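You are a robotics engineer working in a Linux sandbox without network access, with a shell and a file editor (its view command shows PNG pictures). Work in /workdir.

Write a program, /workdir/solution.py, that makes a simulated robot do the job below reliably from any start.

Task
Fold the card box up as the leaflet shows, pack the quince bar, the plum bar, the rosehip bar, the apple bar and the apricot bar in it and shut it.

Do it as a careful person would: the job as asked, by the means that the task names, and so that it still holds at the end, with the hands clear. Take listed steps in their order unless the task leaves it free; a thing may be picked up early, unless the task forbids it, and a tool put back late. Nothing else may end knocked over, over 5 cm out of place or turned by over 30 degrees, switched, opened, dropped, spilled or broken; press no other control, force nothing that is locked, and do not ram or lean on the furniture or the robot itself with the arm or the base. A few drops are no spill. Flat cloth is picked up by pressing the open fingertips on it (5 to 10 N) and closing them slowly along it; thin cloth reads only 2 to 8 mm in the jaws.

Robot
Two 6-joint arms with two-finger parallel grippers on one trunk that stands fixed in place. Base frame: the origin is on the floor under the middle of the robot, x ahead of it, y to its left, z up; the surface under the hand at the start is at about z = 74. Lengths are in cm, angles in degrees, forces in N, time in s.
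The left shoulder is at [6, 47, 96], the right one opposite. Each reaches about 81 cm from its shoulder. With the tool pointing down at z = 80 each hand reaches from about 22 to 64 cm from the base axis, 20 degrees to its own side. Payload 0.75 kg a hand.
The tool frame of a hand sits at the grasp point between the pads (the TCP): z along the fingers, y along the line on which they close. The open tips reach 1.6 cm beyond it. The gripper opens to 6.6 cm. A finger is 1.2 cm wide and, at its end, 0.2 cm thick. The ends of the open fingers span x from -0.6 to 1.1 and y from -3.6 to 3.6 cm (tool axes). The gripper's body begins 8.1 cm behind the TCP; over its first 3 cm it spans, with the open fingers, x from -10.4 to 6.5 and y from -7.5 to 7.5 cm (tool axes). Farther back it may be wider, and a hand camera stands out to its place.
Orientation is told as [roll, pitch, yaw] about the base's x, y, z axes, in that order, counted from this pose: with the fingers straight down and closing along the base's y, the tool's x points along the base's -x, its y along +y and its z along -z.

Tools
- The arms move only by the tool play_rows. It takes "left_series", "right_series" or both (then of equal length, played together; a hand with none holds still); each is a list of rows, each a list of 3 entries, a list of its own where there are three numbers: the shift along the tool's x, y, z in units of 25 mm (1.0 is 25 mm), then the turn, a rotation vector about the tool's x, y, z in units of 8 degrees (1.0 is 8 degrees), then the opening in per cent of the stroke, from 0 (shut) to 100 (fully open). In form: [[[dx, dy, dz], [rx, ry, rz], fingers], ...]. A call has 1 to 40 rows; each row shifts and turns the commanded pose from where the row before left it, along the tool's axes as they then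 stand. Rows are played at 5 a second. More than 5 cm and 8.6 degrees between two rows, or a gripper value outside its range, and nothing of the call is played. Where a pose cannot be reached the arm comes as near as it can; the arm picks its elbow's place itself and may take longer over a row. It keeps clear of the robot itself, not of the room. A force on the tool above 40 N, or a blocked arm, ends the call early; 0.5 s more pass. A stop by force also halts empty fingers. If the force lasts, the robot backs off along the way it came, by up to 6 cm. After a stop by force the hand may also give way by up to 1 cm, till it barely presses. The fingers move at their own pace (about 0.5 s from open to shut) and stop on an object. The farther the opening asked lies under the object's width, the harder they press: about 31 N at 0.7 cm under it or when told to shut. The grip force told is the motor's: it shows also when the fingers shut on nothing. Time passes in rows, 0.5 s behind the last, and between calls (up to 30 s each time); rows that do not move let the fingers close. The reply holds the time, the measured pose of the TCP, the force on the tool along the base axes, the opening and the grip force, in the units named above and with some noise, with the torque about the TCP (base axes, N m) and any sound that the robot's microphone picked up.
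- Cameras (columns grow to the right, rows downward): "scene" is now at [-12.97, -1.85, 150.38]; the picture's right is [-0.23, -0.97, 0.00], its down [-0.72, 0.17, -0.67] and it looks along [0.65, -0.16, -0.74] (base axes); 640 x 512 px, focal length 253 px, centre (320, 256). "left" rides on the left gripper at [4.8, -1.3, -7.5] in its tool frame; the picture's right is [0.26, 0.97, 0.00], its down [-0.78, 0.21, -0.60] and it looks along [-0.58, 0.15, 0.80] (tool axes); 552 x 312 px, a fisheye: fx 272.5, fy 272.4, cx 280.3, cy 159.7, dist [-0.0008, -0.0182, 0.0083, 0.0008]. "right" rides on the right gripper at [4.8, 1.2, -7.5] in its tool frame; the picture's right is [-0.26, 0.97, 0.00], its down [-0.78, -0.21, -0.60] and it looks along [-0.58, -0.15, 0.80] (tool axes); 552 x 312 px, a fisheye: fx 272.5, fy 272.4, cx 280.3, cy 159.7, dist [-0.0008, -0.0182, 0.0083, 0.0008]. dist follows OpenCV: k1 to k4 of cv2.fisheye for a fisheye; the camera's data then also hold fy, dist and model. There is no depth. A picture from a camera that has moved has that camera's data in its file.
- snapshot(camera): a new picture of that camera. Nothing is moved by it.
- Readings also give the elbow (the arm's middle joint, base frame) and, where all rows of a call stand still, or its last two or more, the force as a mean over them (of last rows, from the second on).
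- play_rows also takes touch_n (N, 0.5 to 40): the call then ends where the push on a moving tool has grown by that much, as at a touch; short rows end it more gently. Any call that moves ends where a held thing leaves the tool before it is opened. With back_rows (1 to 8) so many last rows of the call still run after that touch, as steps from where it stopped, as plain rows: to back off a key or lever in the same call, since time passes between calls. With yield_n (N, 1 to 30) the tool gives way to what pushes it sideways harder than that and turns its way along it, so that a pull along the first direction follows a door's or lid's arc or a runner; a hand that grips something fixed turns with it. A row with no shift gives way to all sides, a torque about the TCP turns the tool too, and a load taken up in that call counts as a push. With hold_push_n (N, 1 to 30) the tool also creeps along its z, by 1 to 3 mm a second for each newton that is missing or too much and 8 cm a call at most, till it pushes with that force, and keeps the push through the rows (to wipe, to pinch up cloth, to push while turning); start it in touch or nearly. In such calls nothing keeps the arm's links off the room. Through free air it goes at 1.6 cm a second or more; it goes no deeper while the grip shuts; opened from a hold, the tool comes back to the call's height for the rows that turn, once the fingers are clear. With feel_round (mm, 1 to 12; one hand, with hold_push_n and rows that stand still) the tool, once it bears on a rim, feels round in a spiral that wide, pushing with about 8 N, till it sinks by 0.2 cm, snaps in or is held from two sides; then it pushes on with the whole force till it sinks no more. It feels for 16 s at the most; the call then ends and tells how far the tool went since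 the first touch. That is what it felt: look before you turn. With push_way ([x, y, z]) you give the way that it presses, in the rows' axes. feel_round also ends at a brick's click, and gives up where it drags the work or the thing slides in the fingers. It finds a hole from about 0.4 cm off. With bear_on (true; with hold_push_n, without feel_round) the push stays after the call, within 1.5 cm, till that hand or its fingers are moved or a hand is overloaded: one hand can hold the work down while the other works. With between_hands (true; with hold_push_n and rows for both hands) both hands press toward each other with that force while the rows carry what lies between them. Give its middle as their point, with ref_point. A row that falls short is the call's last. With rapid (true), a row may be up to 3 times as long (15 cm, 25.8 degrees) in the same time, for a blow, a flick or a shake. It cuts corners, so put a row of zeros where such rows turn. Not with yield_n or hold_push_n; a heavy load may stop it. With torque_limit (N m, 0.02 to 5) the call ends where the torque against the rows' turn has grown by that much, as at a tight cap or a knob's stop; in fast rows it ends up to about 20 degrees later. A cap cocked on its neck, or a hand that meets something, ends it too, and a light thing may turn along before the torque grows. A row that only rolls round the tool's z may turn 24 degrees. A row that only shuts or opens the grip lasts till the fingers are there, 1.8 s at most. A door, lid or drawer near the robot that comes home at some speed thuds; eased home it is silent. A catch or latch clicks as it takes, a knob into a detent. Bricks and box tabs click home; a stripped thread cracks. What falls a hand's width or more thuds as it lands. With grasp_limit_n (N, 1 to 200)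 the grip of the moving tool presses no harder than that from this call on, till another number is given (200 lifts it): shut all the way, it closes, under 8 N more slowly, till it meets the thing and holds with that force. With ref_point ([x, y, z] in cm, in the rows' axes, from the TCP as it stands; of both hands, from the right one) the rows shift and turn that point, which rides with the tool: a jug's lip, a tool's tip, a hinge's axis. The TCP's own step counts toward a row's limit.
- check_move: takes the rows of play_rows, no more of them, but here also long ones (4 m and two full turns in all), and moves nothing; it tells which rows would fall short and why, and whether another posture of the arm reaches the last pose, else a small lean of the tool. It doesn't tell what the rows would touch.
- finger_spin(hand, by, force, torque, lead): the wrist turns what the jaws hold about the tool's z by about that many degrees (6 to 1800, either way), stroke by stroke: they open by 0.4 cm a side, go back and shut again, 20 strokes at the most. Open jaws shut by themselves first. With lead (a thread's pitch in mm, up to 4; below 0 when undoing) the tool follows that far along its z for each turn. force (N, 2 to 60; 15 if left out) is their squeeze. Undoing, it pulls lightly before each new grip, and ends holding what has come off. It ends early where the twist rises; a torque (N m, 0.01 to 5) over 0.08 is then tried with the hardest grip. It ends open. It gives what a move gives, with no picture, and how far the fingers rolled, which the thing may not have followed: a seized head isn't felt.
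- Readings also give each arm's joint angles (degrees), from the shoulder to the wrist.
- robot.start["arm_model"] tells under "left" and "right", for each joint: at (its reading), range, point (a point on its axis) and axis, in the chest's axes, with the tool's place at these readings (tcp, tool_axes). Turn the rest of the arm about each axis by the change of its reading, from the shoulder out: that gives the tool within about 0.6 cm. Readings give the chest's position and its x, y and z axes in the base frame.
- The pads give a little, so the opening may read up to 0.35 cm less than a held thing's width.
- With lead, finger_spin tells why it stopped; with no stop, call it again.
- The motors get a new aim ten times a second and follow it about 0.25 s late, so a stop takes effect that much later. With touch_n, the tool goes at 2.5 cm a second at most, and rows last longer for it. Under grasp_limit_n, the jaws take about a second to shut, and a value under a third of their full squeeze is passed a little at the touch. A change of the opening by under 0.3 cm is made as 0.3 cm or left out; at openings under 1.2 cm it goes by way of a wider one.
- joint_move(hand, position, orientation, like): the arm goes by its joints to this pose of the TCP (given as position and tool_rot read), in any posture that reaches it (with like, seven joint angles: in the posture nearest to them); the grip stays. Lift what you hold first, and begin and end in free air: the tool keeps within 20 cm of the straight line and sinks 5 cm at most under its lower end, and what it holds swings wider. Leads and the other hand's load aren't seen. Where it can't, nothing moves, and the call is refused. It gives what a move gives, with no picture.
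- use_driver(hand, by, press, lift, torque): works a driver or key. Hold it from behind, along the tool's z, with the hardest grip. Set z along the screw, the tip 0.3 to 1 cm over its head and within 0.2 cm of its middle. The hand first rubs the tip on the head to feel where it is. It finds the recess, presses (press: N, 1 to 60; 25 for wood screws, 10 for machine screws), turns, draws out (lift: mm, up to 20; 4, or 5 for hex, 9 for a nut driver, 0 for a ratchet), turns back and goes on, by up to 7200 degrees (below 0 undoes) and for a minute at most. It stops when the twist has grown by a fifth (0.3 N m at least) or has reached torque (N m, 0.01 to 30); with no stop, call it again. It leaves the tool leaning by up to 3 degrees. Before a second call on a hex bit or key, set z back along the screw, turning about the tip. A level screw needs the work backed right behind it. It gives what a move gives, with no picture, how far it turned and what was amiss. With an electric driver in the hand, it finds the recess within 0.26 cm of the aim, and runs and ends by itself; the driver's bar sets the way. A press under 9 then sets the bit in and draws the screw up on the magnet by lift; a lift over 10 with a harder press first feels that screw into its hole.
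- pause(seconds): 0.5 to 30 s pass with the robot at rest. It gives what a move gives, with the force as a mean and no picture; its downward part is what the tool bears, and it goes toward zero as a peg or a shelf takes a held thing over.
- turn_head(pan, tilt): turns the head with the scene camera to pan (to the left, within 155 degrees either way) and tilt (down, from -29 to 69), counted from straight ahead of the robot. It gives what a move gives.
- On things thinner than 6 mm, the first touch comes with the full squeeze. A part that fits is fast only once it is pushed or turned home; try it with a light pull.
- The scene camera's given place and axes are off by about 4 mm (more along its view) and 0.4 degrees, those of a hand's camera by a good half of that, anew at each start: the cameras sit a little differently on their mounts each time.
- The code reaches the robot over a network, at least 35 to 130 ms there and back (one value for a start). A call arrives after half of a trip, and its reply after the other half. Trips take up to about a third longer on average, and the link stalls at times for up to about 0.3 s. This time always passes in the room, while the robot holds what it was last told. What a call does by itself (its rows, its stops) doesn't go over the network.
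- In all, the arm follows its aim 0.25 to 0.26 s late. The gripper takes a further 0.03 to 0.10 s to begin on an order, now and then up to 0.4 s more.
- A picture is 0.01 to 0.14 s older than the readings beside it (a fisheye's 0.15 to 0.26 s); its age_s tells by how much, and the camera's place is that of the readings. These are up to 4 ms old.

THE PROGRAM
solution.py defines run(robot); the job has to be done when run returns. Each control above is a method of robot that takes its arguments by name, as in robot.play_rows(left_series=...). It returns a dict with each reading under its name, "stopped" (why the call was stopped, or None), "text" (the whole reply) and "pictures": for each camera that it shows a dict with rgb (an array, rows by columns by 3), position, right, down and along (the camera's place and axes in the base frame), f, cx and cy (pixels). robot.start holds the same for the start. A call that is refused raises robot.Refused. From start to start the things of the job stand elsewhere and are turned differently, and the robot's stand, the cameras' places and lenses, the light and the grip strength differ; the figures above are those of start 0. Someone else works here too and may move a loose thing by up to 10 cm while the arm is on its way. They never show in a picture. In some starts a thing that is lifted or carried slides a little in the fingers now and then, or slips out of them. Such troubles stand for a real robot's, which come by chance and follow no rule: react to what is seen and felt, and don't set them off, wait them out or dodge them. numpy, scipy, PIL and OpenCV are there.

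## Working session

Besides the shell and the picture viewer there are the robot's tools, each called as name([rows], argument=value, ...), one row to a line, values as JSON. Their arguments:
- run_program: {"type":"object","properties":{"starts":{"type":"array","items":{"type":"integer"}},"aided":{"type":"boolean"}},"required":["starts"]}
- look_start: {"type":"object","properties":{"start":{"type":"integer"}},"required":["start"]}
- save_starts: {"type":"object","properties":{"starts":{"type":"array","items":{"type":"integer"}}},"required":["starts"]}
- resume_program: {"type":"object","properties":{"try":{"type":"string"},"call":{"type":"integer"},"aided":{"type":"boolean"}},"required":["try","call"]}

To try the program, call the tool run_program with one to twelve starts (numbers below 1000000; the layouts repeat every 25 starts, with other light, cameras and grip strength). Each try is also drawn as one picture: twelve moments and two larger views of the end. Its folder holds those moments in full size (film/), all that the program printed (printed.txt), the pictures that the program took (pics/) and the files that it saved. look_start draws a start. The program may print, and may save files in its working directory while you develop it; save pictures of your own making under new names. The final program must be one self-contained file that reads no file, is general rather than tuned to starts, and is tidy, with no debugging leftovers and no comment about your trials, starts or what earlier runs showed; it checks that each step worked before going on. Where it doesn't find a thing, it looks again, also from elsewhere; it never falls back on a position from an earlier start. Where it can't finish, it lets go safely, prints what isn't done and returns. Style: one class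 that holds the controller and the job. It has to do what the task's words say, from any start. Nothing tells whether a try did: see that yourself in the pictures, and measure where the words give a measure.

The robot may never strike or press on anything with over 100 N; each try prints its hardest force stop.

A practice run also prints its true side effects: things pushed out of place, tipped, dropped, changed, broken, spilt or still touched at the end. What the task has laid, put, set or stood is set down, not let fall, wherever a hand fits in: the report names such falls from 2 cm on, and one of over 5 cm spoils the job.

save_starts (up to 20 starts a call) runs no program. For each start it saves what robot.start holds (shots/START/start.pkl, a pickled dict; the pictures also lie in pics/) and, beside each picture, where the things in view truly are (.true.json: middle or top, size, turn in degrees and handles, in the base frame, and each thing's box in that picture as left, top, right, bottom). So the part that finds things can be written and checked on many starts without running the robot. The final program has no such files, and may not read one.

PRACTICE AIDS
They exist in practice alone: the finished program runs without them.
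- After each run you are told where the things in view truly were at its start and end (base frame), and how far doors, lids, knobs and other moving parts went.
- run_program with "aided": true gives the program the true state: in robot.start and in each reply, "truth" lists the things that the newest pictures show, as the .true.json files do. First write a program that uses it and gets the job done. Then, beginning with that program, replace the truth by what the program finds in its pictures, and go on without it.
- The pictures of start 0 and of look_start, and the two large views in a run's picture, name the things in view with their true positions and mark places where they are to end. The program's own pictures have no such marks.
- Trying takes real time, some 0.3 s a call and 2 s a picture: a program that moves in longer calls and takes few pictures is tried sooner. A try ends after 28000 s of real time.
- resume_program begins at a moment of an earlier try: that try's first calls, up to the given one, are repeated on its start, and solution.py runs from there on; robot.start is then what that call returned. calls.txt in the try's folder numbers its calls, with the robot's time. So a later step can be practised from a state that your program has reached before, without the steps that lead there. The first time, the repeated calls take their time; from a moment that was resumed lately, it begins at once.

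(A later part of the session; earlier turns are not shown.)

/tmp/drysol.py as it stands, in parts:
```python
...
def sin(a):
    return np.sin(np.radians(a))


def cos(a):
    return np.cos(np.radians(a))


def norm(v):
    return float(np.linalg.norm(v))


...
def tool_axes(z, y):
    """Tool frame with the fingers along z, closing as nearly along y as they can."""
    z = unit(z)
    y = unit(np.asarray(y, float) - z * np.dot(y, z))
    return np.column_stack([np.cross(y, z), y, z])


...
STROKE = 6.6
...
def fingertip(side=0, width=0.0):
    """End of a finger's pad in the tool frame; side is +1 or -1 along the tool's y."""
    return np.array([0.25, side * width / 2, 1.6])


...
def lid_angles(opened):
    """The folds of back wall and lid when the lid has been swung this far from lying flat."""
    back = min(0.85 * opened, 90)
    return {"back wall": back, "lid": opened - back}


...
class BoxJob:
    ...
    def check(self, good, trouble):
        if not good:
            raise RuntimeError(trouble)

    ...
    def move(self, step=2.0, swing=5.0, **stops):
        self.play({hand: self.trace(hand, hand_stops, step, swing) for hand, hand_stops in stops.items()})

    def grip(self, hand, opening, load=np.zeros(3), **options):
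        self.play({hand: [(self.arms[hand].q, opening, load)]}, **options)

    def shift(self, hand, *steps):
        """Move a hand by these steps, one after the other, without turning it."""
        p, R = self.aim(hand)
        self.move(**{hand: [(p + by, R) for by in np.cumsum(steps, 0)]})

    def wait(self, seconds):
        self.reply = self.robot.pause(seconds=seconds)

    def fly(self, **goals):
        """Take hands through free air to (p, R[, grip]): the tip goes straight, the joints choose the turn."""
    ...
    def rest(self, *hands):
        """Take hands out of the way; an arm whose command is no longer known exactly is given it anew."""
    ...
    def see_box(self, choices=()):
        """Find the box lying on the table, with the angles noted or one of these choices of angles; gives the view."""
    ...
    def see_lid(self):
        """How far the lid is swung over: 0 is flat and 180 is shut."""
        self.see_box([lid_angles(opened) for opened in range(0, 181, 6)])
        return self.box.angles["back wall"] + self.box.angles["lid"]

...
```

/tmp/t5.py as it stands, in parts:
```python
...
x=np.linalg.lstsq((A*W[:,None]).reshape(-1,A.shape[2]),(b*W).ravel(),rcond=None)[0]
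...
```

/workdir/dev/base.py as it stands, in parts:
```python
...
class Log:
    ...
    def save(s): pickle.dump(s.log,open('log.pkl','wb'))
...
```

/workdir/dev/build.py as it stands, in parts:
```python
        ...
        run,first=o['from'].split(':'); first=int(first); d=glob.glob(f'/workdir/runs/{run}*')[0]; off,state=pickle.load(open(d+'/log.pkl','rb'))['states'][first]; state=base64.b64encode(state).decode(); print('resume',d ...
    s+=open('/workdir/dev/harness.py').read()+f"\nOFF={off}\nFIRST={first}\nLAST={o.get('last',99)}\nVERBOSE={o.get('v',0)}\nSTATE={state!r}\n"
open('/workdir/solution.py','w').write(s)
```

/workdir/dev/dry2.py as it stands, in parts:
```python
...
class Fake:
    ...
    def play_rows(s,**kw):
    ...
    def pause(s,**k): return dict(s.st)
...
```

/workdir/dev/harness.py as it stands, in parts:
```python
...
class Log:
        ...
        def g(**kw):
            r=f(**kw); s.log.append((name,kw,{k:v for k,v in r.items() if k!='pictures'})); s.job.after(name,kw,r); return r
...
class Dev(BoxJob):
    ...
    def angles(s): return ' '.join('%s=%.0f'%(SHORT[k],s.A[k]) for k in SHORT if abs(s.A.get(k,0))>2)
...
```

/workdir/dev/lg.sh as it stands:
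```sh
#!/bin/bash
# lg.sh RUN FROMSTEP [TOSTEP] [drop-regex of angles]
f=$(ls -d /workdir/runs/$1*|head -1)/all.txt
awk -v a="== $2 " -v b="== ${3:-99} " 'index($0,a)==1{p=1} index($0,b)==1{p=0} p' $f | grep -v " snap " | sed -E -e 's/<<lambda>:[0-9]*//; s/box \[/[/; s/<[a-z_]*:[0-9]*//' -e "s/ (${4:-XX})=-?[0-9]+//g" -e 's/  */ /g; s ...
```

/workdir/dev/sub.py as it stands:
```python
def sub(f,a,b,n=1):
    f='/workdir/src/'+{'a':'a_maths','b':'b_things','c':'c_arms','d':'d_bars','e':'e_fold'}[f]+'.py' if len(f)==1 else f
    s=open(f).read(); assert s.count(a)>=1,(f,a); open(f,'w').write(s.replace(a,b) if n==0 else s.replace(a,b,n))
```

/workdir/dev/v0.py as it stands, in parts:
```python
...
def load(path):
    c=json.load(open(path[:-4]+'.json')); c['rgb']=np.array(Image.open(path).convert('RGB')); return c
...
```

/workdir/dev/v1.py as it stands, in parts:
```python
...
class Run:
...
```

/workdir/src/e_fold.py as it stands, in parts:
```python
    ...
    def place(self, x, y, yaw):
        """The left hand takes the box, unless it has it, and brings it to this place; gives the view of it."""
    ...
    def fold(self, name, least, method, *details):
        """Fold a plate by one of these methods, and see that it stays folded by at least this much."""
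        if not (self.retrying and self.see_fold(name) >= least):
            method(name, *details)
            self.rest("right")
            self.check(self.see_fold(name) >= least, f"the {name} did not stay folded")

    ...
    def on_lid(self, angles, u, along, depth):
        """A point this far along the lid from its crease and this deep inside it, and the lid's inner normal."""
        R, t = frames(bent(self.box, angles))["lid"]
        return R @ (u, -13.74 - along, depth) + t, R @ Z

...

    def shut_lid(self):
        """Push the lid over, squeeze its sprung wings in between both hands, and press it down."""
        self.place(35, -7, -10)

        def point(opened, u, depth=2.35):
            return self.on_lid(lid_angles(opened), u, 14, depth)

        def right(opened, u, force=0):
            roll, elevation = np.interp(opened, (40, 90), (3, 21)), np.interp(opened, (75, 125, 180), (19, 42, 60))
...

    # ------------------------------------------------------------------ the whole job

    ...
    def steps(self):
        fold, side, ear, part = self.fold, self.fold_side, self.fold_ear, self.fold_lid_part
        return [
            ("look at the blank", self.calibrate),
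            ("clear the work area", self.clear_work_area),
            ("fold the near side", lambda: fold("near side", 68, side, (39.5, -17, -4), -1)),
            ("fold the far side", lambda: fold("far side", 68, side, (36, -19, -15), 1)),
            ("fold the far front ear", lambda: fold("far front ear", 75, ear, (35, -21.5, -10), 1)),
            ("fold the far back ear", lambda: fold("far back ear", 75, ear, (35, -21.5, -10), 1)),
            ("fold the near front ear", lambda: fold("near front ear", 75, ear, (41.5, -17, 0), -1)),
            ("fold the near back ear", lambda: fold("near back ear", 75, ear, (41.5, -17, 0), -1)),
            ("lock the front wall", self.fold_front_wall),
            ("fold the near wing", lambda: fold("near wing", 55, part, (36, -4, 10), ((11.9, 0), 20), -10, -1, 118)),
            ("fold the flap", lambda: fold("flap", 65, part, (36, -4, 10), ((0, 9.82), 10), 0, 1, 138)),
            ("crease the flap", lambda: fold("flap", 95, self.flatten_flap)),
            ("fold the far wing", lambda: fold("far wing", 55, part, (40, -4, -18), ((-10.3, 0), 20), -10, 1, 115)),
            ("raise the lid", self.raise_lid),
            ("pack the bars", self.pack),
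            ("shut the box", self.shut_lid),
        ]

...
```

```bash
cd /workdir; dev/lg.sh 072_start13 9 10 'R|L|RF|LF|RB|LB|F|T|I' | sed -n 8,28p
```

```text
279 pinch_upright:1058 l e[0.1 0. -0. ] F[-9 10 2] w0.8/33 [36.1 -3.5 4.2] [-2 19 10]
 tipped: expected off [0.01 -0.03 -0.11 0.12 0.82 -0.26] seen off [0.17 -0.14 -0.23 0.16 -0.59 0.07] 292
281 pinch_upright:1065 r e[-0.1 -0.1 -0.2] F[0 2 3] w5.0/0 [36. -3.5 4.2] [-2 19 10]
282 pinch_upright:1066 r e[-0. 0.2 -0.2] F[-5 -4 5] w5.0/0 [36. -3.5 4.2] [-2 19 10]
283 pinch_upright:1067 r e[-0.1 0.1 -0.3] F[-6 -6 2] w1.5/1 [36.3 -3.4 4.1] [-1 18 11]
284 pinch_upright:1068 r e[0.1 0.2 -0.2] F[-3 -2 3] w0.5/20 [36.3 -3.3 3.9] [0 17 11] Lid=3 RW=26
285 pinch_upright:1069 r e[0.1 0.2 -0.2] F[-3 -2 4] w0.5/20 [36.3 -3.3 3.8] [0 17 11] Lid=3 RW=26
286 pinch_upright:1070 [36.3 -3.3 3.8] [0 17 11] Lid=3 RW=27
287 pinch_upright:1071 r e[0.2 0.2 -0.2] F[-1 -2 -2] w0.3/33 [36.3 -3.3 3.8] [1 17 11] Lid=3 RW=33
288 pinch_upright:1072 r e[0.2 0.2 -0.2] F[-2 -1 -2] w0.2/33 [36.3 -3.3 3.8] [1 17 11] Lid=3 RW=35
289 pinch_upright:1073 r e[0.3 0.2 -0.1] F[-1 -2 1] w0.2/29 [36.2 -3.4 3.9] [0 16 11] RW=37
290 pinch_upright:1074 r e[0.3 0.2 -0.1] F[-2 -3 3] w0.5/7 [36.3 -3.4 4. ] [0 16 11] RW=28
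291 pinch_upright:1075 r e[0.3 0.3 -0.2] F[0 -1 0] w0.8/1 [36.4 -3.3 3.9] [-1 16 11] RW=21
292 pinch_upright:1076 r e[0.3 0.3 -0.2] F[1 0 0] w0.3/22 [36.3 -3.4 3.9] [0 16 11] RW=35
293 pinch_upright:1079 l e[0.1 0.2 -0.1] F[3 -1 3] w0.8/34 r e[0.2 0.2 0.1] F[-6 -5 10] w0.2/20 [35.4 -3.4 0.1] [0 0 11] RW=86
294 fold_lid_part:1261 r e[0.4 0.2 0.3] F[-5 -3 9] w0.2/33 [35.4 -3.4 0.1] [0 0 11] RW=116
295 fold_lid_part:1263 [35.4 -3.4 0.1] [0 0 11] RW=116
296 fold_lid_part:1264 r e[0.2 0.2 0.3] F[6 4 2] w0.2/33 [35.4 -3.5 0.1] [0 0 11] RW=74
297 fold_lid_part:1265 r e[0.2 0.2 0.3] F[0 -1 0] w2.0/0 [35.4 -3.4 0.1] [0 0 11] RW=67
298 fold_lid_part:1266 r e[0.1 -0. -0. ] F[-1 -2 -7] w2.0/0 [35.4 -3.4 0.1] [0 0 11] RW=67
299 rest:693 r e[-0.1 -0. -0.1] F[-1 1 -6] w6.6/0 [35.4 -3.4 0.1] [0 0 11] RW=67
```

```bash
cd /workdir; python3 - <<'E'
import pickle,glob
P=pickle.load(open(glob.glob('runs/072_start13*')[0]+'/log.pkl','rb'))
for i,e in enumerate(P['log']):
    if 283<=i+P['off']<=295: print(i+P['off'],e[0],{k:v for k,v in e[1].items() if 'series' not in k},e[2]['clock'],e[2]['right_gripper_width'],e[2]['right_finger_force'])
P=pickle.load(open(glob.glob('runs/071_start13*')[0]+'/log.pkl','rb'))
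for i,e in enumerate(P['log']):
    if 283<=i+P['off']<=290: print(i+P['off'],e[0],{k:v for k,v in e[1].items() if 'series' not in k},e[2]['clock'],e[2]['right_gripper_width'],e[2]['right_finger_force'])
E
```

```text
283 play_rows {} 571.5 1.54 1.0
284 play_rows {'grasp_limit_n': 200} 572.5 0.46 20.4
285 play_rows {} 573.3 0.46 20.3
286 pause {'seconds': 1} 574.9 0.44 20.0
287 play_rows {'grasp_limit_n': 200} 575.6 0.28 33.0
288 play_rows {'grasp_limit_n': 100} 576.4 0.25 33.4
289 play_rows {} 577.9 0.23 28.8
290 play_rows {} 583.5 0.48 6.9
291 play_rows {} 584.8 0.81 1.2
292 play_rows {} 585.8 0.28 21.9
293 play_rows {} 588.6 0.23 20.3
294 play_rows {} 590.5 0.18 32.9
295 pause {'seconds': 5} 596.0 0.18 32.5
283 play_rows {} 571.5 1.54 0.7
284 play_rows {'grasp_limit_n': 200} 577.1 0.85 11.0
285 play_rows {} 580.1 0.85 11.3
286 play_rows {} 582.0 0.76 8.9
287 pause {'seconds': 5} 587.6 0.74 7.8
288 play_rows {} 590.4 0.18 33.0
289 play_rows {} 591.8 1.98 0.0
290 play_rows {} 593.2 1.98 0.1
```

```bash
cd /workdir; cat > solution.py <<'E'
def run(robot):
    def show(t,r): print(t,r['clock'],r['right_gripper_width'],r['right_finger_force'],[round(x['now']) for x in r.get('truth') or [] if 'right lid wing' in x['name']])
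    show('start',robot.start)
    row=[[[0,0,0],[0,0,0],0]]
    show('plain',robot.play_rows(right_series=row))
    show('pause',robot.pause(seconds=1))
    for k in range(4): show('limit',robot.play_rows(right_series=row,grasp_limit_n=200))
E
```

```text
(no output)
```

resume_program(try="071_start13", call=284, aided=true)

```text
start 13: the program ran to its end; ended at 583 s after 6 calls; force stops 0; side effects: lt box front is still touched; lt box inner is still touched; lt box right dust is still touched; picture: runs/073_start13/film.png
truly, at the start (base frame, cm): card box middle [39.9, -11.9, 74.1], turned -167.0 degrees; quince bar middle [30.2, 12.1, 74.9], turned -94.0 degrees; card box inside top [40.0, -12.0, 74.3], turned -167.0 degrees; plum bar middle [52.4, 24.4, 74.9], turned -158.0 degrees; rosehip bar middle [45.9, 14.6, 74.9], turned -54.0 degrees; apple bar middle [32.7, 23.3, 74.9], turned -172.0 degrees; apricot bar middle [59.1, -1.7, 74.9], turned -130.0 degrees; card box right front ear middle [26.3, -2.9, 74.1], turned to 0.0 degrees (shut 90.0, open 0.0); card box front wall middle [37.2, -0.5, 74.1], turned to -0.0 degrees (shut 90.0, open 0.0); card box wall top middle [36.7, 1.9, 74.1], turned to 0.0 degrees (shut 90.0, open 0.0); card box right side middle [29.0, -14.5, 74.1], turned to 0.0 degrees (shut 90.0, open 0.0); card box inner wall middle [36.1, 4.1, 74.1], turned to 0.0 degrees (shut 90.0, open 0.0); card box left front ear middle [48.1, 2.3, 74.1], turned to 0.0 degrees (shut 90.0, open 0.0); card box right back ear middle [31.7, -25.8, 74.1], turned to 0.0 degrees (shut 90.0, open 0.0); card box left side middle [50.8, -9.3, 74.1], turned to 0.0 degrees (shut 90.0, open 0.0); card box back wall middle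 [42.6, -23.3, 74.1], turned to -0.0 degrees (shut 90.0, open 0.0)
truly, at the end (base frame, cm): card box middle [36.4, -3.3, 78.1], turned -169.0 degrees; quince bar middle [30.6, 31.7, 74.9], turned 0.0 degrees; card box inside top [36.5, -3.5, 78.2], turned -169.0 degrees; plum bar middle [52.4, 24.4, 74.9], turned -158.0 degrees; rosehip bar middle [41.9, 21.4, 74.9], turned -180.0 degrees; apple bar middle [32.7, 23.3, 74.9], turned -172.0 degrees; apricot bar middle [40.0, 30.6, 74.9], turned 179.0 degrees; card box inner wall middle [35.4, 5.6, 80.3], turned to 99.7 degrees (shut 90.0, open 0.0); card box front wall middle [35.3, 6.3, 80.2], turned to 89.5 degrees (shut 90.0, open 0.0); card box wall top middle [36.0, 6.0, 82.2], turned to 80.9 degrees (shut 90.0, open 0.0); card box right lid wing middle [31.2, -27.9, 81.3], turned to 14.8 degrees (shut 90.0, open 0.0); card box right front ear middle [29.1, 4.8, 82.3], turned to 89.5 degrees (shut 90.0, open 0.0); card box lid middle [40.6, -25.8, 77.7], turned to 1.8 degrees (shut 90.0, open 0.0); card box right side middle [28.4, -4.9, 82.9], turned to 88.6 degrees (shut 90.0, open 0.0); card box left side middle [45.6, -1.6, 77.2], turned to 88.6 degrees (shut 90.0, open 0.0); card box right back ear middle [32.3, -13.7, 82.0], turned to 88.0 degrees (shut 90.0, open 0.0)
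truly, parts that move: card box right front ear turns from 90 (shut) to 0 (open) degrees: 0 at the start, 0 to 89.5 on the way, 89.5 at the end; card box front wall turns from 90 (shut) to 0 (open) degrees: -0 at the start, -0 to 89.7 on the way, 89.5 at the end; card box wall top turns from 90 (shut) to 0 (open) degrees: 0 at the start, 0 to 80.9 on the way, 80.9 at the end; card box right side turns from 90 (shut) to 0 (open) degrees: 0 at the start, 0 to 88.6 on the way, 88.6 at the end; card box inner wall turns from 90 (shut) to 0 (open) degrees: 0 at the start, 0 to 99.7 on the way, 99.7 at the end; card box left front ear turns from 90 (shut) to 0 (open) degrees: 0 at the start, 0 to 89.5 on the way, 89.5 at the end; card box right back ear turns from 90 (shut) to 0 (open) degrees: 0 at the start, 0 to 88 on the way, 88 at the end; card box left side turns from 90 (shut) to 0 (open) degrees: 0 at the start, 0 to 88.6 on the way, 88.6 at the end
start 577.1 0.85 11.1 [15]
plain 577.9 0.83 10.9 [15]
pause 579.5 0.83 11.7 [15]
limit 580.2 0.83 11.2 [15]
limit 581.0 0.83 11.6 [15]
limit 581.9 0.83 11.4 [15]
limit 582.6 0.83 11.6 [15]
```

```bash
cd /workdir; dev/lg.sh 071_start12 15 99 'R|L|RF|LF|RB|LB|F|T|I' | head -42; echo; dev/lg.sh 071_start14 15 99 'R|L|RF|LF|RB|LB|F|T|I' | head -30
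```

```text
== 15 shut the box
 seen off [0.04 -0.15 -0.16]
445 take_front_wall:1032 l e[0. -0.3 0.1] F[-5 9 1] w3.7/0 [34.5 -0.6 0. ] [0 0 -5] B=42 Lid=9 RW=59 LW=67 Fl=100
446 take_front_wall:1033 l e[-0. -0.1 -0.1] F[0 -3 4] w3.7/0 [34.5 -0.6 0. ] [0 0 -5] B=42 Lid=9 RW=59 LW=67 Fl=100
447 take_front_wall:1034 l e[0. -0.1 -0.2] F[2 -2 6] w0.8/33 [34.5 -0.6 0. ] [0 0 -5] B=41 Lid=9 RW=59 LW=67 Fl=100
448 place:1045 l e[-0. 0.3 -0.2] F[-7 12 5] w0.8/33 [35.4 -6.6 0. ] [0 0 -10] B=41 Lid=9 RW=59 LW=67 Fl=100
 seen off [0.02 -0.15 0.04]
450 shut_lid:1334 r e[0. 0.2 0. ] F[3 0 3] w6.6/0 [35.4 -6.7 0. ] [0 0 -10] B=41 Lid=9 RW=59 LW=67 Fl=100
451 shut_lid:1335 r e[0.1 -0.1 -0. ] F[-11 -7 1] w6.6/0 [35.4 -6.7 0. ] [0 0 -10] B=91 Lid=29 RW=59 LW=67 Fl=100
452 shut_lid:1336 l e[0. 0.3 -0.2] F[0 0 0] w3.9/0 [35.4 -6.7 0. ] [0 0 -10] B=91 Lid=29 RW=59 LW=67 Fl=100
453 shut_lid:1337 l e[0. -0. -0.3] F[7 -11 -5] w3.9/0 [35.4 -6.7 0. ] [0 0 -10] B=91 Lid=29 RW=59 LW=67 Fl=100
 seen off [0.06 -0.13 0.08]
455 shut_lid:1342 l e[0.1 0.1 -0.1] F[3 -12 -2] w0.0/24 [35.4 -6.7 0. ] [0 0 -10] B=91 Lid=29 RW=59 LW=67 Fl=100
456 shut_lid:1343 l e[0.2 -0.1 -0.2] F[-2 13 1] w0.0/24 r e[0.1 0.1 -0.2] F[11 5 -3] w6.6/0 [35.4 -6.7 0. ] [0 0 -10] B=91 Lid=29 RW=59 LW=67 Fl=100
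457 shut_lid:1345 l e[-0.4 -0.3 -0.1] F[-4 13 1] w0.0/25 r e[0. -0.1 -0.3] F[11 6 -3] w6.6/0 [35.4 -6.7 0. ] [0 0 -10] B=91 Lid=29 RW=60 LW=67 Fl=100
458 shut_lid:1345 l e[0.3 -0.3 0.1] F[-6 13 1] w0.0/24 r e[-0.4 0.2 -0.2] F[14 4 -4] w6.6/0 [35.6 -5.4 0. ] [0 0 -16] B=91 Lid=29 RW=60 LW=72 Fl=100
459 shut_lid:1345 l e[0.2 -0.3 0.2] F[-8 11 2] w0.0/24 r e[-0.6 0.4 -0.1] F[14 5 -4] w6.6/0 [35.8 -5.4 0. ] [0 0 -16] B=91 Lid=28 RW=60 LW=93 Fl=100
460 shut_lid:1345 l e[0.3 -0.4 0.2] F[-12 13 2] w0.0/24 r e[-0.5 0.4 -0. ] F[15 2 -4] w6.6/0 [36.4 -5.4 0. ] [0 0 -15] B=91 Lid=28 RW=60 LW=115 Fl=100
461 shut_lid:1345 l e[-0.1 -0.5 0.1] F[-17 18 1] w0.0/24 r e[-0.2 0.1 0.1] F[25 4 -3] w6.6/0 [36.5 -5.4 0. ] [0 0 -16] B=91 Lid=27 RW=60 LW=123 Fl=100
462 shut_lid:1347 l e[-0.1 -1.2 1.5] F[-12 -5 10] w0.0/23 r e[-0. 0.9 2.4] F[2 -11 16] w6.6/0 [37.3 -2.9 0. ] [0 0 -24] B=91 Lid=48 RW=51 LW=125 Fl=100
463 shut_lid:1348 l e[0.2 0.2 -0.1] F[2 -12 -5] w0.0/24 r e[-0.9 0.9 0.3] F[-15 -7 5] w6.6/0 [38.4 -3.5 0. ] [0 0 -28] B=91 Lid=59 RW=31 LW=116 Fl=100
464 shut_lid:1349 l e[0. -0. -0.2] F[0 2 -5] w0.0/24 [38.4 -3.5 0. ] [0 0 -28] B=91 Lid=59 RW=31 LW=115 Fl=100
465 rest:693 l e[-0.1 0. 0.1] F[-1 0 -6] w6.6/0 [38.5 -3.5 0. ] [0 0 -28] B=91 Lid=59 RW=31 LW=115 Fl=100
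466 shut_lid:1351 r e[0.1 0.9 2. ] F[-11 -10 18] w6.6/0 [38.8 -3.4 0. ] [0 0 -28] B=91 Lid=81 LW=116 Fl=100
467 shut_lid:1352 r e[0.1 0.9 2. ] F[-4 -4 22] w6.6/0 [38.8 -3.3 0. ] [0 0 -28] B=91 Lid=81 LW=117 Fl=100
468 shut_lid:1353 [38.9 -3.3 0. ] [0 0 -28] B=91 Lid=81 RW=-2 LW=117 Fl=100
469 shut_lid:1354 r e[-0.1 0.2 -0.3] F[-1 -1 -6] w6.6/0 [37.8 -3.3 0. ] [0 0 -26] B=75 Lid=62 RW=14 LW=83 Fl=100
470 rest:693 r e[0.1 0.2 -0.3] F[9 3 2] w6.6/0 [37.8 -3.3 0. ] [0 0 -26] B=52 Lid=49 RW=14 LW=72 Fl=100
 seen off [0.03 -1.38 0.31]
 CHECK the lid did not stay shut
== 15 shut the box
 seen off [0.02 -1.38 0.29]
473 take_front_wall:1032 l e[-0. 0.2 0.2] F[-9 12 2] w3.7/0 [37.8 -3.3 0. ] [0 0 -26] B=52 Lid=49 RW=14 LW=72 Fl=100
474 take_front_wall:1033 l e[0.1 0.1 -0.1] F[0 1 4] w3.7/0 [37.8 -3.3 0. ] [0 0 -26] B=52 Lid=49 RW=14 LW=72 Fl=100
475 take_front_wall:1034 l e[0.1 0.2 -0.2] F[-4 7 4] w0.8/33 [37.4 -4.2 0. ] [0 0 -26] B=51 Lid=48 RW=14 LW=72 Fl=100
476 place:1045 l e[0. 0.1 -0.2] F[-4 9 6] w0.8/32 [35.4 -6.8 0. ] [0 0 -11] B=51 Lid=48 RW=14 LW=72 Fl=100
 seen off [0.1 -1.37 1.4 ]
478 shut_lid:1334 r e[0. 0.2 -0.1] F[3 -2 4] w6.6/0 [35.5 -6.8 0. ] [0 0 -11] B=51 Lid=48 RW=14 LW=72 Fl=100
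479 shut_lid:1335 r e[0. 0.2 -0. ] F[-11 -6 2] w6.6/0 [35.5 -6.9 0. ] [0 0 -11] B=65 Lid=57 RW=14 LW=72 Fl=100
480 shut_lid:1336 l e[0.1 0.1 -0.2] F[0 1 1] w3.9/0 [35.5 -6.9 0. ] [0 0 -11] B=65 Lid=57 RW=14 LW=72 Fl=100
481 shut_lid:1337 l e[-0.1 -0.2 -0.1] F[7 -10 -4] w3.9/0 [35.6 -6.3 0. ] [0 0 -11] B=63 Lid=57 RW=14 LW=72 Fl=100
 seen off [0.02 -1.57 -0.21]

== 15 shut the box
 seen off [0.07 -0.43 0. ]
467 take_front_wall:1032 l e[0.3 0.1 -0.1] F[-5 10 2] w3.6/0 [34.4 -1.1 0. ] [0 0 -6] B=40 Lid=8 RW=67 LW=67 Fl=98
468 take_front_wall:1033 l e[0.2 0.1 -0. ] F[1 -2 4] w3.6/0 [34.4 -1.1 0. ] [0 0 -6] B=40 Lid=8 RW=67 LW=67 Fl=98
469 take_front_wall:1034 l e[0.2 0.1 -0.1] F[1 0 6] w0.8/33 [34.4 -1.3 0. ] [0 0 -6] B=40 Lid=8 RW=67 LW=67 Fl=98
470 place:1045 l e[0.2 0.3 -0.1] F[-8 15 7] w0.8/33 [35.1 -7.2 0. ] [0 0 -10] B=40 Lid=8 RW=67 LW=67 Fl=98
 seen off [0.04 -0.26 0.35]
472 shut_lid:1334 r e[0.1 0. -0.1] F[2 0 3] w6.5/0 [35.1 -7.3 0. ] [0 0 -10] B=40 Lid=8 RW=67 LW=67 Fl=98
473 shut_lid:1335 r e[0.4 -0.1 -0. ] F[-9 -6 2] w6.5/0 [35.1 -7.3 0. ] [0 0 -10] B=91 Lid=28 RW=67 LW=67 Fl=98
474 shut_lid:1336 l e[0.1 0.1 -0.3] F[-6 10 2] w3.9/0 [35.1 -7.3 0. ] [0 0 -10] B=91 Lid=28 RW=67 LW=67 Fl=98
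475 shut_lid:1337 l e[0.3 -0.1 -0. ] F[7 -11 -5] w3.9/0 [35.1 -7.3 0. ] [0 0 -10] B=91 Lid=28 RW=67 LW=67 Fl=98
 seen off [0.09 -0.16 0.24]
477 shut_lid:1342 l e[0.5 -0.2 -0.3] F[2 -11 -2] w0.0/24 [35.1 -7.3 0. ] [0 0 -10] B=91 Lid=28 RW=67 LW=67 Fl=98
478 shut_lid:1343 l e[0.5 -0. -0.1] F[-3 13 0] w0.0/24 r e[0.2 -0.1 -0.2] F[10 3 -2] w6.5/0 [35.1 -7.3 0. ] [0 0 -10] B=91 Lid=28 RW=67 LW=67 Fl=98
479 shut_lid:1345 l e[-0.2 -0.3 -0.2] F[-4 13 0] w0.0/24 r e[0.1 -0.1 -0.2] F[12 3 -3] w6.5/0 [35.1 -7.3 0. ] [0 0 -10] B=91 Lid=28 RW=68 LW=67 Fl=98
480 shut_lid:1345 l e[0.2 -0.3 0. ] F[-6 12 0] w0.0/24 r e[-0.2 0. -0.2] F[13 3 -5] w6.6/1 [35.2 -7.3 0. ] [0 0 -10] B=91 Lid=28 RW=80 LW=73 Fl=98
481 shut_lid:1345 l e[1.1 0. -0. ] F[-7 12 1] w0.0/24 r e[-0.2 -0.1 -0.1] F[14 1 -4] w6.6/1 [35.3 -7.3 0. ] [0 0 -10] B=91 Lid=27 RW=107 LW=84 Fl=98
482 shut_lid:1345 l e[1.5 0.3 0. ] F[-10 17 -1] w0.0/24 r e[-0.4 -0.1 -0. ] F[14 -1 -2] w6.6/2 [35.4 -7.3 0. ] [0 0 -9] B=91 Lid=27 RW=116 LW=101 Fl=98
483 shut_lid:1345 l e[1.2 0. 0.2] F[-15 18 0] w0.0/24 r e[-0.3 -0.2 0.1] F[21 0 -1] w6.6/1 [35.4 -7.4 0.1] [0 1 -9] B=91 Lid=26 RW=119 LW=116 Fl=98
484 shut_lid:1347 l e[1.5 0.8 -0.4] F[-10 3 2] w0.0/24 r e[0.1 -0.3 0.6] F[1 -15 7] w6.6/1 [35.8 -7.9 0.2] [0 1 -7] B=91 Lid=64 RW=110 LW=116 Fl=98
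485 shut_lid:1348 l e[0.3 -0. -0. ] F[4 -12 -4] w0.0/24 r e[-0.2 0.4 0.1] F[-12 -6 2] w6.6/0 [36. -7.6 0. ] [0 0 -7] B=91 Lid=66 RW=86 LW=86 Fl=98
486 shut_lid:1349 l e[0.3 0.1 0. ] F[0 1 -7] w0.0/24 [36. -7.6 0. ] [0 0 -7] B=91 Lid=66 RW=86 LW=86 Fl=98
487 rest:693 l e[0. -0.1 0.1] F[2 -1 -1] w6.6/0 [36.1 -7.6 0. ] [0 0 -7] B=91 Lid=66 RW=86 LW=86 Fl=98
488 shut_lid:1351 r e[0.1 0.2 0.4] F[-8 -7 6] w6.6/1 [36.1 -7.6 0. ] [0 0 -7] B=91 Lid=89 RW=87 LW=87 Fl=98
489 shut_lid:1352 r e[-0. 0.1 -0.1] F[-4 -1 7] w6.6/1 [36.1 -7.6 0. ] [0 0 -7] B=90 Lid=92 RW=87 LW=87 Fl=98
490 shut_lid:1353 [36. -7.6 0. ] [0 0 -7] B=90 Lid=92 RW=87 LW=87 Fl=99
491 shut_lid:1354 r e[-0.1 0.1 -0.2] F[0 1 -5] w6.5/0 [36. -7.6 0. ] [0 0 -7] B=90 Lid=92 RW=87 LW=87 Fl=99
492 rest:693 r e[-0. 0.1 -0. ] F[6 1 2] w6.5/0 [36. -7.6 0. ] [0 0 -7] B=90 Lid=92 RW=87 LW=87 Fl=99
 seen off [0.06 -0.2 0.13]
```

```bash
cd /workdir; for r in runs/06[6-9]_* runs/07[01]_*; do n=$(basename $r); echo -n "$n: "; awk -v a="== 15 " 'index($0,a)==1{p=1;next} /^== /{p=0} p' $r/all.txt | grep "shut_lid" | grep -v snap | sed -n '6,13p' | python3 -c "
import sys,re
for l in sys.stdin:
    m=re.search(r'box \[(.*?)\] \[(.*?)\]',l); g=lambda k:(re.search(' '+k+r'=(-?\d+)',l) or [0,'0'])[1]
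    print('y%s/%s %s,%s'%(m[1].split()[1],m[2].split()[2],g('RW'),g('LW')),end=' | ')
"; echo; done
```

```text
066_start1: y-6.6/-10 67,68 | y-6.6/-10 67,68 | y-6.6/-10 67,68 | y-6.6/-10 78,75 | y-6.6/-10 102,89 | y-6.6/-9 117,103 | y-6.6/-9 118,114 | y-7./-7 109,116 | 
066_start10: y-6.2/-10 67,67 | y-6.2/-10 67,67 | y-6.2/-10 68,67 | y-6.2/-10 80,73 | y-6.2/-10 106,86 | y-6.2/-9 117,103 | y-6.2/-8 118,113 | y-6.8/-6 110,114 | 
066_start15: y-6.9/-10 67,66 | y-6.9/-10 67,66 | y-6.9/-10 67,66 | y-6.8/-10 80,71 | y-6.8/-10 98,85 | y-6.8/-9 117,101 | y-6.9/-9 118,113 | y-7.4/-6 109,114 | 
066_start2: y-6.6/-9 67,67 | y-6.5/-9 67,67 | y-6.5/-9 67,67 | y-6.5/-9 79,74 | y-6.5/-9 100,86 | y-6.4/-9 116,102 | y-6.4/-8 118,112 | y-6.8/-6 110,113 | 
066_start22: y-6.6/-10 67,67 | y-6.6/-10 67,67 | y-6.6/-10 67,67 | y-6.5/-10 78,73 | y-6.5/-10 100,88 | y-6.5/-9 116,103 | y-6.5/-8 118,114 | y-7./-7 109,116 | 
066_start23: y-6.4/-10 67,66 | y-6.4/-10 67,66 | y-6.4/-10 67,66 | y-6.4/-10 78,72 | y-6.4/-10 102,85 | y-6.4/-10 116,102 | y-6.4/-9 118,114 | y-6.8/-7 109,115 | 
066_start4: 
066_start9: y-6.2/-10 67,66 | y-6.2/-10 67,66 | y-6.2/-10 68,66 | y-6.2/-10 80,71 | y-6.2/-10 103,84 | y-6.2/-10 117,100 | y-6.3/-9 119,112 | y-6.7/-7 109,113 | 
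070_start0: y-6.1/-10 67,67 | y-6.1/-10 67,67 | y-6./-10 68,67 | y-6./-10 79,73 | y-6./-10 106,85 | y-6./-10 117,98 | y-6./-9 118,112 | y-6.4/-8 110,114 | 
070_start11: y-6.3/-10 66,66 | y-6.3/-10 66,66 | y-6.3/-10 67,66 | y-6.3/-10 81,73 | y-6.3/-10 106,88 | y-6.2/-9 115,102 | y-6.2/-9 117,113 | y-6.9/-5 108,114 | 
070_start3: y-6.8/-10 66,67 | y-6.8/-10 66,67 | y-6.8/-10 67,67 | y-6.8/-10 80,74 | y-6.8/-10 108,86 | y-6.8/-9 115,100 | y-6.8/-9 117,114 | y-7.9/-5 86,115 | 
070_start4: y-6.4/-10 67,66 | y-6.3/-10 67,66 | y-6.3/-10 67,66 | y-6.3/-10 75,70 | y-6.3/-10 100,86 | y-6.3/-9 116,100 | y-6.3/-9 118,112 | y-6.6/-6 109,114 | 
070_start5: y-6.7/-10 67,67 | y-6.7/-10 67,67 | y-6.7/-10 67,67 | y-6.7/-10 78,73 | y-6.7/-10 104,85 | y-6.7/-9 117,101 | y-6.7/-9 118,114 | y-7.1/-7 110,115 | 
070_start6: y-6.8/-10 66,66 | y-6.8/-10 66,66 | y-6.8/-10 67,66 | y-6.8/-10 78,72 | y-6.8/-10 101,85 | y-6.8/-9 116,100 | y-6.8/-9 118,114 | y-7.4/-7 110,115 | 
070_start7: y-6.2/-10 67,66 | y-6.2/-10 67,66 | y-6.2/-10 67,66 | y-6.1/-10 80,73 | y-6.2/-10 106,82 | y-6.2/-9 117,101 | y-6.3/-9 118,113 | y-6.8/-6 110,114 | 
070_start8: y-6.9/-10 66,66 | y-6.9/-10 66,66 | y-6.9/-10 66,66 | y-6.9/-10 76,73 | y-6.9/-10 99,87 | y-7./-9 117,100 | y-7./-9 118,113 | y-7.4/-7 110,114 | 
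071_start12: y-6.7/-10 59,67 | y-6.7/-10 59,67 | y-6.7/-10 60,67 | y-5.4/-16 60,72 | y-5.4/-16 60,93 | y-5.4/-15 60,115 | y-5.4/-16 60,123 | y-2.9/-24 51,125 | 
071_start13: y-6.3/-10 55,67 | y-6.3/-10 55,67 | y-6.3/-10 56,67 | y-5.1/-15 56,70 | y-5./-15 56,85 | y-5.1/-14 56,109 | y-5.1/-14 56,116 | y-3./-26 40,126 | 
071_start14: y-7.3/-10 67,67 | y-7.3/-10 67,67 | y-7.3/-10 68,67 | y-7.3/-10 80,73 | y-7.3/-10 107,84 | y-7.3/-9 116,101 | y-7.4/-9 119,116 | y-7.9/-7 110,116 | 
071_start16: y-6./-10 66,66 | y-6./-10 66,66 | y-6./-10 66,66 | y-5.9/-10 76,72 | y-5.9/-10 97,84 | y-5.9/-10 116,100 | y-6./-9 118,112 | y-6.3/-7 110,113 | 
071_start17: y-7.1/-10 66,66 | y-7.1/-10 66,66 | y-7.1/-10 67,66 | y-7.1/-10 76,75 | y-7.1/-10 99,90 | y-7.1/-9 117,106 | y-7.2/-9 118,114 | y-7.7/-6 110,115 | 
071_start18: y-6.5/-10 67,67 | y-6.5/-10 67,67 | y-6.5/-10 67,67 | y-6.5/-10 79,74 | y-6.5/-10 102,87 | y-6.5/-9 116,102 | y-6.5/-9 118,114 | y-7./-7 109,116 | 
071_start19: y-6.7/-10 66,66 | y-6.7/-10 66,66 | y-6.7/-10 66,66 | y-6.6/-10 75,73 | y-6.6/-10 95,90 | y-6.6/-9 116,102 | y-6.7/-9 118,114 | y-7.1/-7 109,115 | 
071_start20: y-6.5/-10 67,66 | y-6.5/-10 67,66 | y-6.5/-10 67,66 | y-6.5/-10 74,73 | y-6.5/-9 96,91 | y-6.5/-9 116,105 | y-6.5/-9 118,115 | y-6.9/-7 109,117 | 
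```

```bash
cd /workdir; for r in runs/06[5-9]_* runs/07[01]_*; do grep -h -o -E "(RW|LW)[0-9]+/[0-9]+" $r/printed.txt | tr '\n' ' '; echo -n "| "; done; echo; cp /tmp/src_bak_071/e_fold.py src/e_fold.py; sed -i "s/^    s+=open('\/workdir\/dev\/harness.py')/    first=int(o.get('first',first))\n    s+=open('\/workdir\/dev\/harness.py')/" dev/build.py; cat dev/build.py
```

```text
RW67/67 LW48/51 LW49/51 LW65/66 | RW68/68 | RW68/68 LW66/67 | | RW67/67 LW66/68 | RW68/68 LW66/67 | RW67/67 LW65/66 | RW67/67 LW66/67 | RW67/67 LW64/67 | RW67/67 LW66/66 | RW66/67 LW65/66 | RW67/67 LW66/66 | RW67/67 LW66/67 | RW67/66 LW65/66 | RW67/67 LW66/67 | RW66/67 LW65/66 | RW67/67 LW67/67 | RW67/67 LW65/66 | RW67/67 LW66/66 | RW66/66 LW66/66 | RW59/60 LW65/67 | RW55/55 LW67/67 | RW67/67 LW66/67 | RW66/66 LW63/66 | RW67/66 LW66/66 | RW67/67 LW66/67 | RW67/66 LW66/66 | RW67/67 LW67/66 | 
"""build.py final | dev [last=N] [from=RUN:STEP] [v=1]"""
import sys,glob,pickle,base64
o=dict(a.split('=') for a in sys.argv[2:]); s=''.join(open(f).read() for f in sorted(glob.glob('/workdir/src/*.py')))
if sys.argv[1]=='dev':
    off,state,first=0,None,0
    if 'from' in o:
        run,first=o['from'].split(':'); first=int(first); d=glob.glob(f'/workdir/runs/{run}*')[0]; off,state=pickle.load(open(d+'/log.pkl','rb'))['states'][first]; state=base64.b64encode(state).decode(); print('resume',d.split('/')[-1],off)
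    first=int(o.get('first',first))
    s+=open('/workdir/dev/harness.py').read()+f"\nOFF={off}\nFIRST={first}\nLAST={o.get('last',99)}\nVERBOSE={o.get('v',0)}\nSTATE={state!r}\n"
open('/workdir/solution.py','w').write(s)
```

```bash
cd /workdir; python3 - <<'E'
exec(open('dev/sub.py').read())
s=open('src/e_fold.py').read()
a=s.index('    def shut_lid(self):'); b=s.index('    # ------------------------------------------------------------------ the whole job')
new='''    def lid_grip(self, opened, u, force=0):
        """The open right hand with one finger behind the lid and the other at u, beside the far wing."""
        roll, elevation = np.interp(opened, (40, 90), (3, 21)), np.interp(opened, (75, 125, 180), (19, 42, 60))
        (tip, face), (across, v, _) = self.on_lid(lid_angles(opened), u, 14, STROKE * sin(roll)), self.box.axes.T
        closing = across * cos(roll) + face * sin(roll)
        z = v * cos(elevation) - Z * sin(elevation)
        R = tool_axes(z - closing * (z @ closing), -closing)
        return tip - R @ fingertip(-1, STROKE), R, 100, -force * across

    def tuck_wings(self):
        """Push the lid over, squeeze its sprung wings between both hands and lead them into the box."""
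        self.place(35, -7, -10)
        right = self.lid_grip

        def left(opened, u, force=0):
            across, v, _ = self.box.axes.T
            R = tool_axes(0.57 * across - 0.15 * v - 0.8 * Z, v)
            return self.on_lid(lid_angles(opened), -u - 0.15, 14, 2.35)[0] - R @ fingertip(), R, 0, force * across

        (p, R, *_), (across, v, _) = right(40, 11.5), self.box.axes.T
        self.fly(right=(p - 7 * R[:, 2] + 2 * across, R, 100))
        self.move(right=[right(opened, 11.5) for opened in np.linspace(40, 119, 15)])
        self.grip("left", 60)
        self.shift("left", 3.3 * Z + v, 0.7 * Z + 6 * v)
        self.handle = None
        self.box.angles.update(lid_angles(119))
        self.see_box()
        p, R, *_ = left(119, 14)
        self.fly(left=(p + 9 * v, R, 0))
        self.move(left=[left(119, 14), left(119, 11.3)], right=[right(119, 11.3)])
        for u, force in ((9.9, 0), (9.7, 2), (9.4, 4), (9, 6), (8.5, 8)):
            self.move(0.25, left=[left(119, u, force)] * 2, right=[right(119, u, force)] * 2)
        box = self.box
        self.see_box()
        self.check(norm(self.box.origin - box.origin) < 0.9, "the box slid away from the fingers")
        self.box, way = box, np.linspace(119, 156, 13)[1:]
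        self.move(left=[left(opened, 8.5, 8) for opened in way], right=[right(opened, 8.5, 8) for opened in way])
        self.move(0.4, left=[left(156, 9), left(156, 11.5)], right=[right(156, 9), right(156, 11.5)])
        self.shift("left", 8 * Z)
        self.rest("left")

    def shut_lid(self):
        """With its wings tucked in, the lid is pressed down; their friction holds it."""
        if self.retrying and self.see_lid() >= 150:
            self.fly(right=self.lid_grip(130, 11.5)[:3])
        else:
            self.tuck_wings()
        self.move(right=[self.lid_grip(opened, 11.5) for opened in np.linspace(156, 180, 9)[1:]])
        self.grip("right", 100, -5 * Z)
        self.wait(8)
        self.shift("right", 12 * Z)
        self.rest("right")
        self.box.angles.update(lid_angles(180))
        self.check(self.see_lid() >= 175, "the lid did not stay shut")

'''
open('src/e_fold.py','w').write(s[:a]+new+s[b:])
sub('e','fold("near wing", 55,','fold("near wing", 64,')
sub('e','fold("far wing", 55,','fold("far wing", 61,')
E
python3 dev/build.py dev from=071_start12:10 first=9
```

```text
resume 071_start12 299
```

resume_program(try="071_start12", call=299, aided=true)

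```text
start 12: the program ran to its end; ended at 977 s after 193 calls; force stops 0; side effects: none; picture: runs/074_start12/film.png
truly, at the start (base frame, cm): card box middle [39.7, -26.3, 74.1], turned 177.0 degrees; quince bar middle [41.6, 6.9, 74.9], turned 124.0 degrees; card box inside top [39.7, -26.4, 74.3], turned 177.0 degrees; plum bar middle [30.3, 1.8, 74.9], turned -51.0 degrees; rosehip bar middle [51.8, 19.4, 74.9], turned -15.0 degrees; apple bar middle [49.8, 7.8, 74.9], turned -4.0 degrees; apricot bar middle [52.3, -2.6, 74.9], turned -104.0 degrees; card box front wall middle [40.3, -14.5, 74.1], turned to -0.0 degrees (shut 90.0, open 0.0); card box wall top middle [40.5, -12.2, 74.1], turned to 0.0 degrees (shut 90.0, open 0.0); card box inner wall middle [40.6, -9.8, 74.1], turned to 0.0 degrees (shut 90.0, open 0.0); card box right front ear middle [29.2, -13.8, 74.1], turned to 0.0 degrees (shut 90.0, open 0.0); card box right side middle [28.5, -25.7, 74.1], turned to 0.0 degrees (shut 90.0, open 0.0); card box left front ear middle [51.5, -15.0, 74.1], turned to 0.0 degrees (shut 90.0, open 0.0); card box left side middle [50.9, -26.9, 74.1], turned to 0.0 degrees (shut 90.0, open 0.0); card box back wall middle [39.1, -38.0, 74.1], turned to -0.0 degrees (shut 90.0, open 0.0); card box right back ear middle [27.9, -37.3, 74.1], turned to 0.0 degrees (shut 90.0, open 0.0)
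truly, at the end (base frame, cm): card box inside top [36.6, -7.0, 74.3], turned 172.0 degrees; plum bar middle [41.6, -3.5, 75.2], turned 173.0 degrees; card box back wall middle [35.4, -16.4, 76.2], turned to 90.4 degrees (shut 90.0, open 0.0); card box lid middle [36.6, -7.3, 77.9], turned to 91.8 degrees (shut 90.0, open 0.0); leaflet middle [70.5, -42.5, 87.3], turned -106.0 degrees; card box wall top middle [37.9, 2.5, 78.3], turned to 79.6 degrees (shut 90.0, open 0.0); iron ring weight middle [32.0, 73.2, 75.3], turned -90.0 degrees; card box right lid wing middle [27.9, -5.9, 76.3], turned to 87.3 degrees (shut 90.0, open 0.0); card box left side middle [45.8, -8.0, 76.2], turned to 89.3 degrees (shut 90.0, open 0.0); card box right side middle [27.6, -5.6, 76.2], turned to 89.3 degrees (shut 90.0, open 0.0); card box inner wall middle [37.8, 2.1, 76.4], turned to 99.2 degrees (shut 90.0, open 0.0)
truly, parts that move: card box front wall turns from 90 (shut) to 0 (open) degrees: -0 at the start, -19.2 to 90.8 on the way, 89.4 at the end; card box wall top turns from 90 (shut) to 0 (open) degrees: 0 at the start, 0 to 97.8 on the way, 79.6 at the end; card box inner wall turns from 90 (shut) to 0 (open) degrees: 0 at the start, 0 to 109.3 on the way, 99.2 at the end; card box right front ear turns from 90 (shut) to 0 (open) degrees: 0 at the start, -29.1 to 151.2 on the way, 89.5 at the end; card box right side turns from 90 (shut) to 0 (open) degrees: 0 at the start, 0 to 148.4 on the way, 89.3 at the end; card box left front ear turns from 90 (shut) to 0 (open) degrees: 0 at the start, -19 to 151.7 on the way, 89.5 at the end; card box left side turns from 90 (shut) to 0 (open) degrees: 0 at the start, 0 to 144.4 on the way, 89.3 at the end; card box back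 wall turns from 90 (shut) to 0 (open) degrees: -0 at the start, -1.5 to 90.6 on the way, 90.4 at the end
The box is folded, packed and shut.
end 492 R=89 L=89 RF=90 LF=90 RB=90 LB=90 F=89 T=80 I=99 B=90 Lid=92 RW=87 LW=87 Fl=102 | RW68/68 Fl82/80 Fl104/101 LW66/68 worst sight [0.22 0.27 0.51] 411s
```

```bash
cd /workdir; dev/lg.sh 074_start12 15 99 'R|L|RF|LF|RB|LB|F|T|I' | sed -n 16,30p; python3 - <<'E'
exec(open('dev/v1.py').read())
r=Run('074_start12'); k=sorted(r.snaps)[-2]; print(k,r.snaps[k])
from PIL import Image
Image.open(r.snaps[k][1]).crop((170,130,470,370)).resize((900,720)).save('/tmp/a.png')
E
python3 - <<'E'
exec(open('/workdir/dev/sub.py').read())
sub('e','-10, -1, 118)','-10, -1, 111)'); sub('e','fold("near wing", 64,','fold("near wing", 50,')
E
python3 dev/build.py dev from=071_start14:9
```

```text
478 tuck_wings:1344 l e[0. -0.3 -0.1] F[-5 13 0] w0.0/24 r e[-0.3 0.1 -0.1] F[15 5 -4] w6.6/0 [36. -6.6 0. ] [0 0 -10] B=91 Lid=29 RW=76 LW=74 Fl=101
479 tuck_wings:1344 l e[0.8 -0.1 0.1] F[-7 11 1] w0.0/24 r e[-0.4 -0. 0. ] F[14 3 -4] w6.6/1 [36.1 -6.6 0. ] [0 0 -10] B=91 Lid=28 RW=102 LW=87 Fl=101
480 tuck_wings:1344 l e[1.4 0.3 -0.1] F[-10 17 0] w0.0/25 r e[-0.7 -0.1 0.2] F[17 2 -1] w6.6/2 [36. -6.6 0. ] [0 0 -9] B=91 Lid=27 RW=116 LW=104 Fl=101
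481 tuck_wings:1344 l e[1.1 0.3 0. ] F[-15 15 -1] w0.0/24 r e[-0.4 -0.2 0.2] F[22 1 -3] w6.6/2 [36.1 -6.6 0. ] [0 0 -9] B=91 Lid=27 RW=118 LW=113 Fl=101
 seen off [0.12 -0.11 -0.12]
483 tuck_wings:1349 l e[1.2 0.9 -0.5] F[-10 2 2] w0.0/24 r e[-0.1 -0.1 0.7] F[0 -16 6] w6.6/1 [36.3 -7. 0.2] [0 1 -7] B=91 Lid=64 RW=110 LW=114 Fl=101
484 tuck_wings:1350 l e[0.3 0.1 -0.1] F[4 -13 -5] w0.0/24 r e[-0.2 0.1 -0. ] F[-14 -8 3] w6.6/0 [36.7 -6.8 0. ] [0 0 -8] B=91 Lid=66 RW=86 LW=86 Fl=101
485 tuck_wings:1351 l e[0.2 -0.2 0. ] F[0 0 -6] w0.0/24 [36.7 -6.8 0. ] [0 0 -8] B=91 Lid=66 RW=86 LW=86 Fl=101
486 rest:693 l e[-0.1 -0. 0.3] F[-1 0 -6] w6.6/0 [36.7 -6.8 0. ] [0 0 -8] B=91 Lid=66 RW=86 LW=86 Fl=101
487 shut_lid:1360 r e[0.1 0.1 0.4] F[-12 -12 7] w6.6/2 [36.7 -6.8 0. ] [0 0 -8] B=91 Lid=90 RW=87 LW=87 Fl=101
488 shut_lid:1361 r e[0. 0.1 -0. ] F[-8 -6 9] w6.6/1 [36.7 -6.8 0. ] [0 0 -8] B=90 Lid=92 RW=87 LW=87 Fl=101
489 shut_lid:1362 [36.7 -6.8 0. ] [0 0 -8] B=90 Lid=92 RW=87 LW=87 Fl=102
490 shut_lid:1363 r e[-0.1 0.4 -0.3] F[-2 0 -5] w6.6/0 [36.7 -6.8 0. ] [0 0 -8] B=90 Lid=92 RW=87 LW=87 Fl=102
491 rest:693 r e[-0.1 -0. -0.1] F[8 2 2] w6.6/0 [36.7 -6.8 0. ] [0 0 -8] B=90 Lid=92 RW=87 LW=87 Fl=102
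 seen off [0.06 -0.11 0.14]
482 ('scene', '/workdir/runs/074_start12/pics/529_scene.png')
resume 071_start14 297
```

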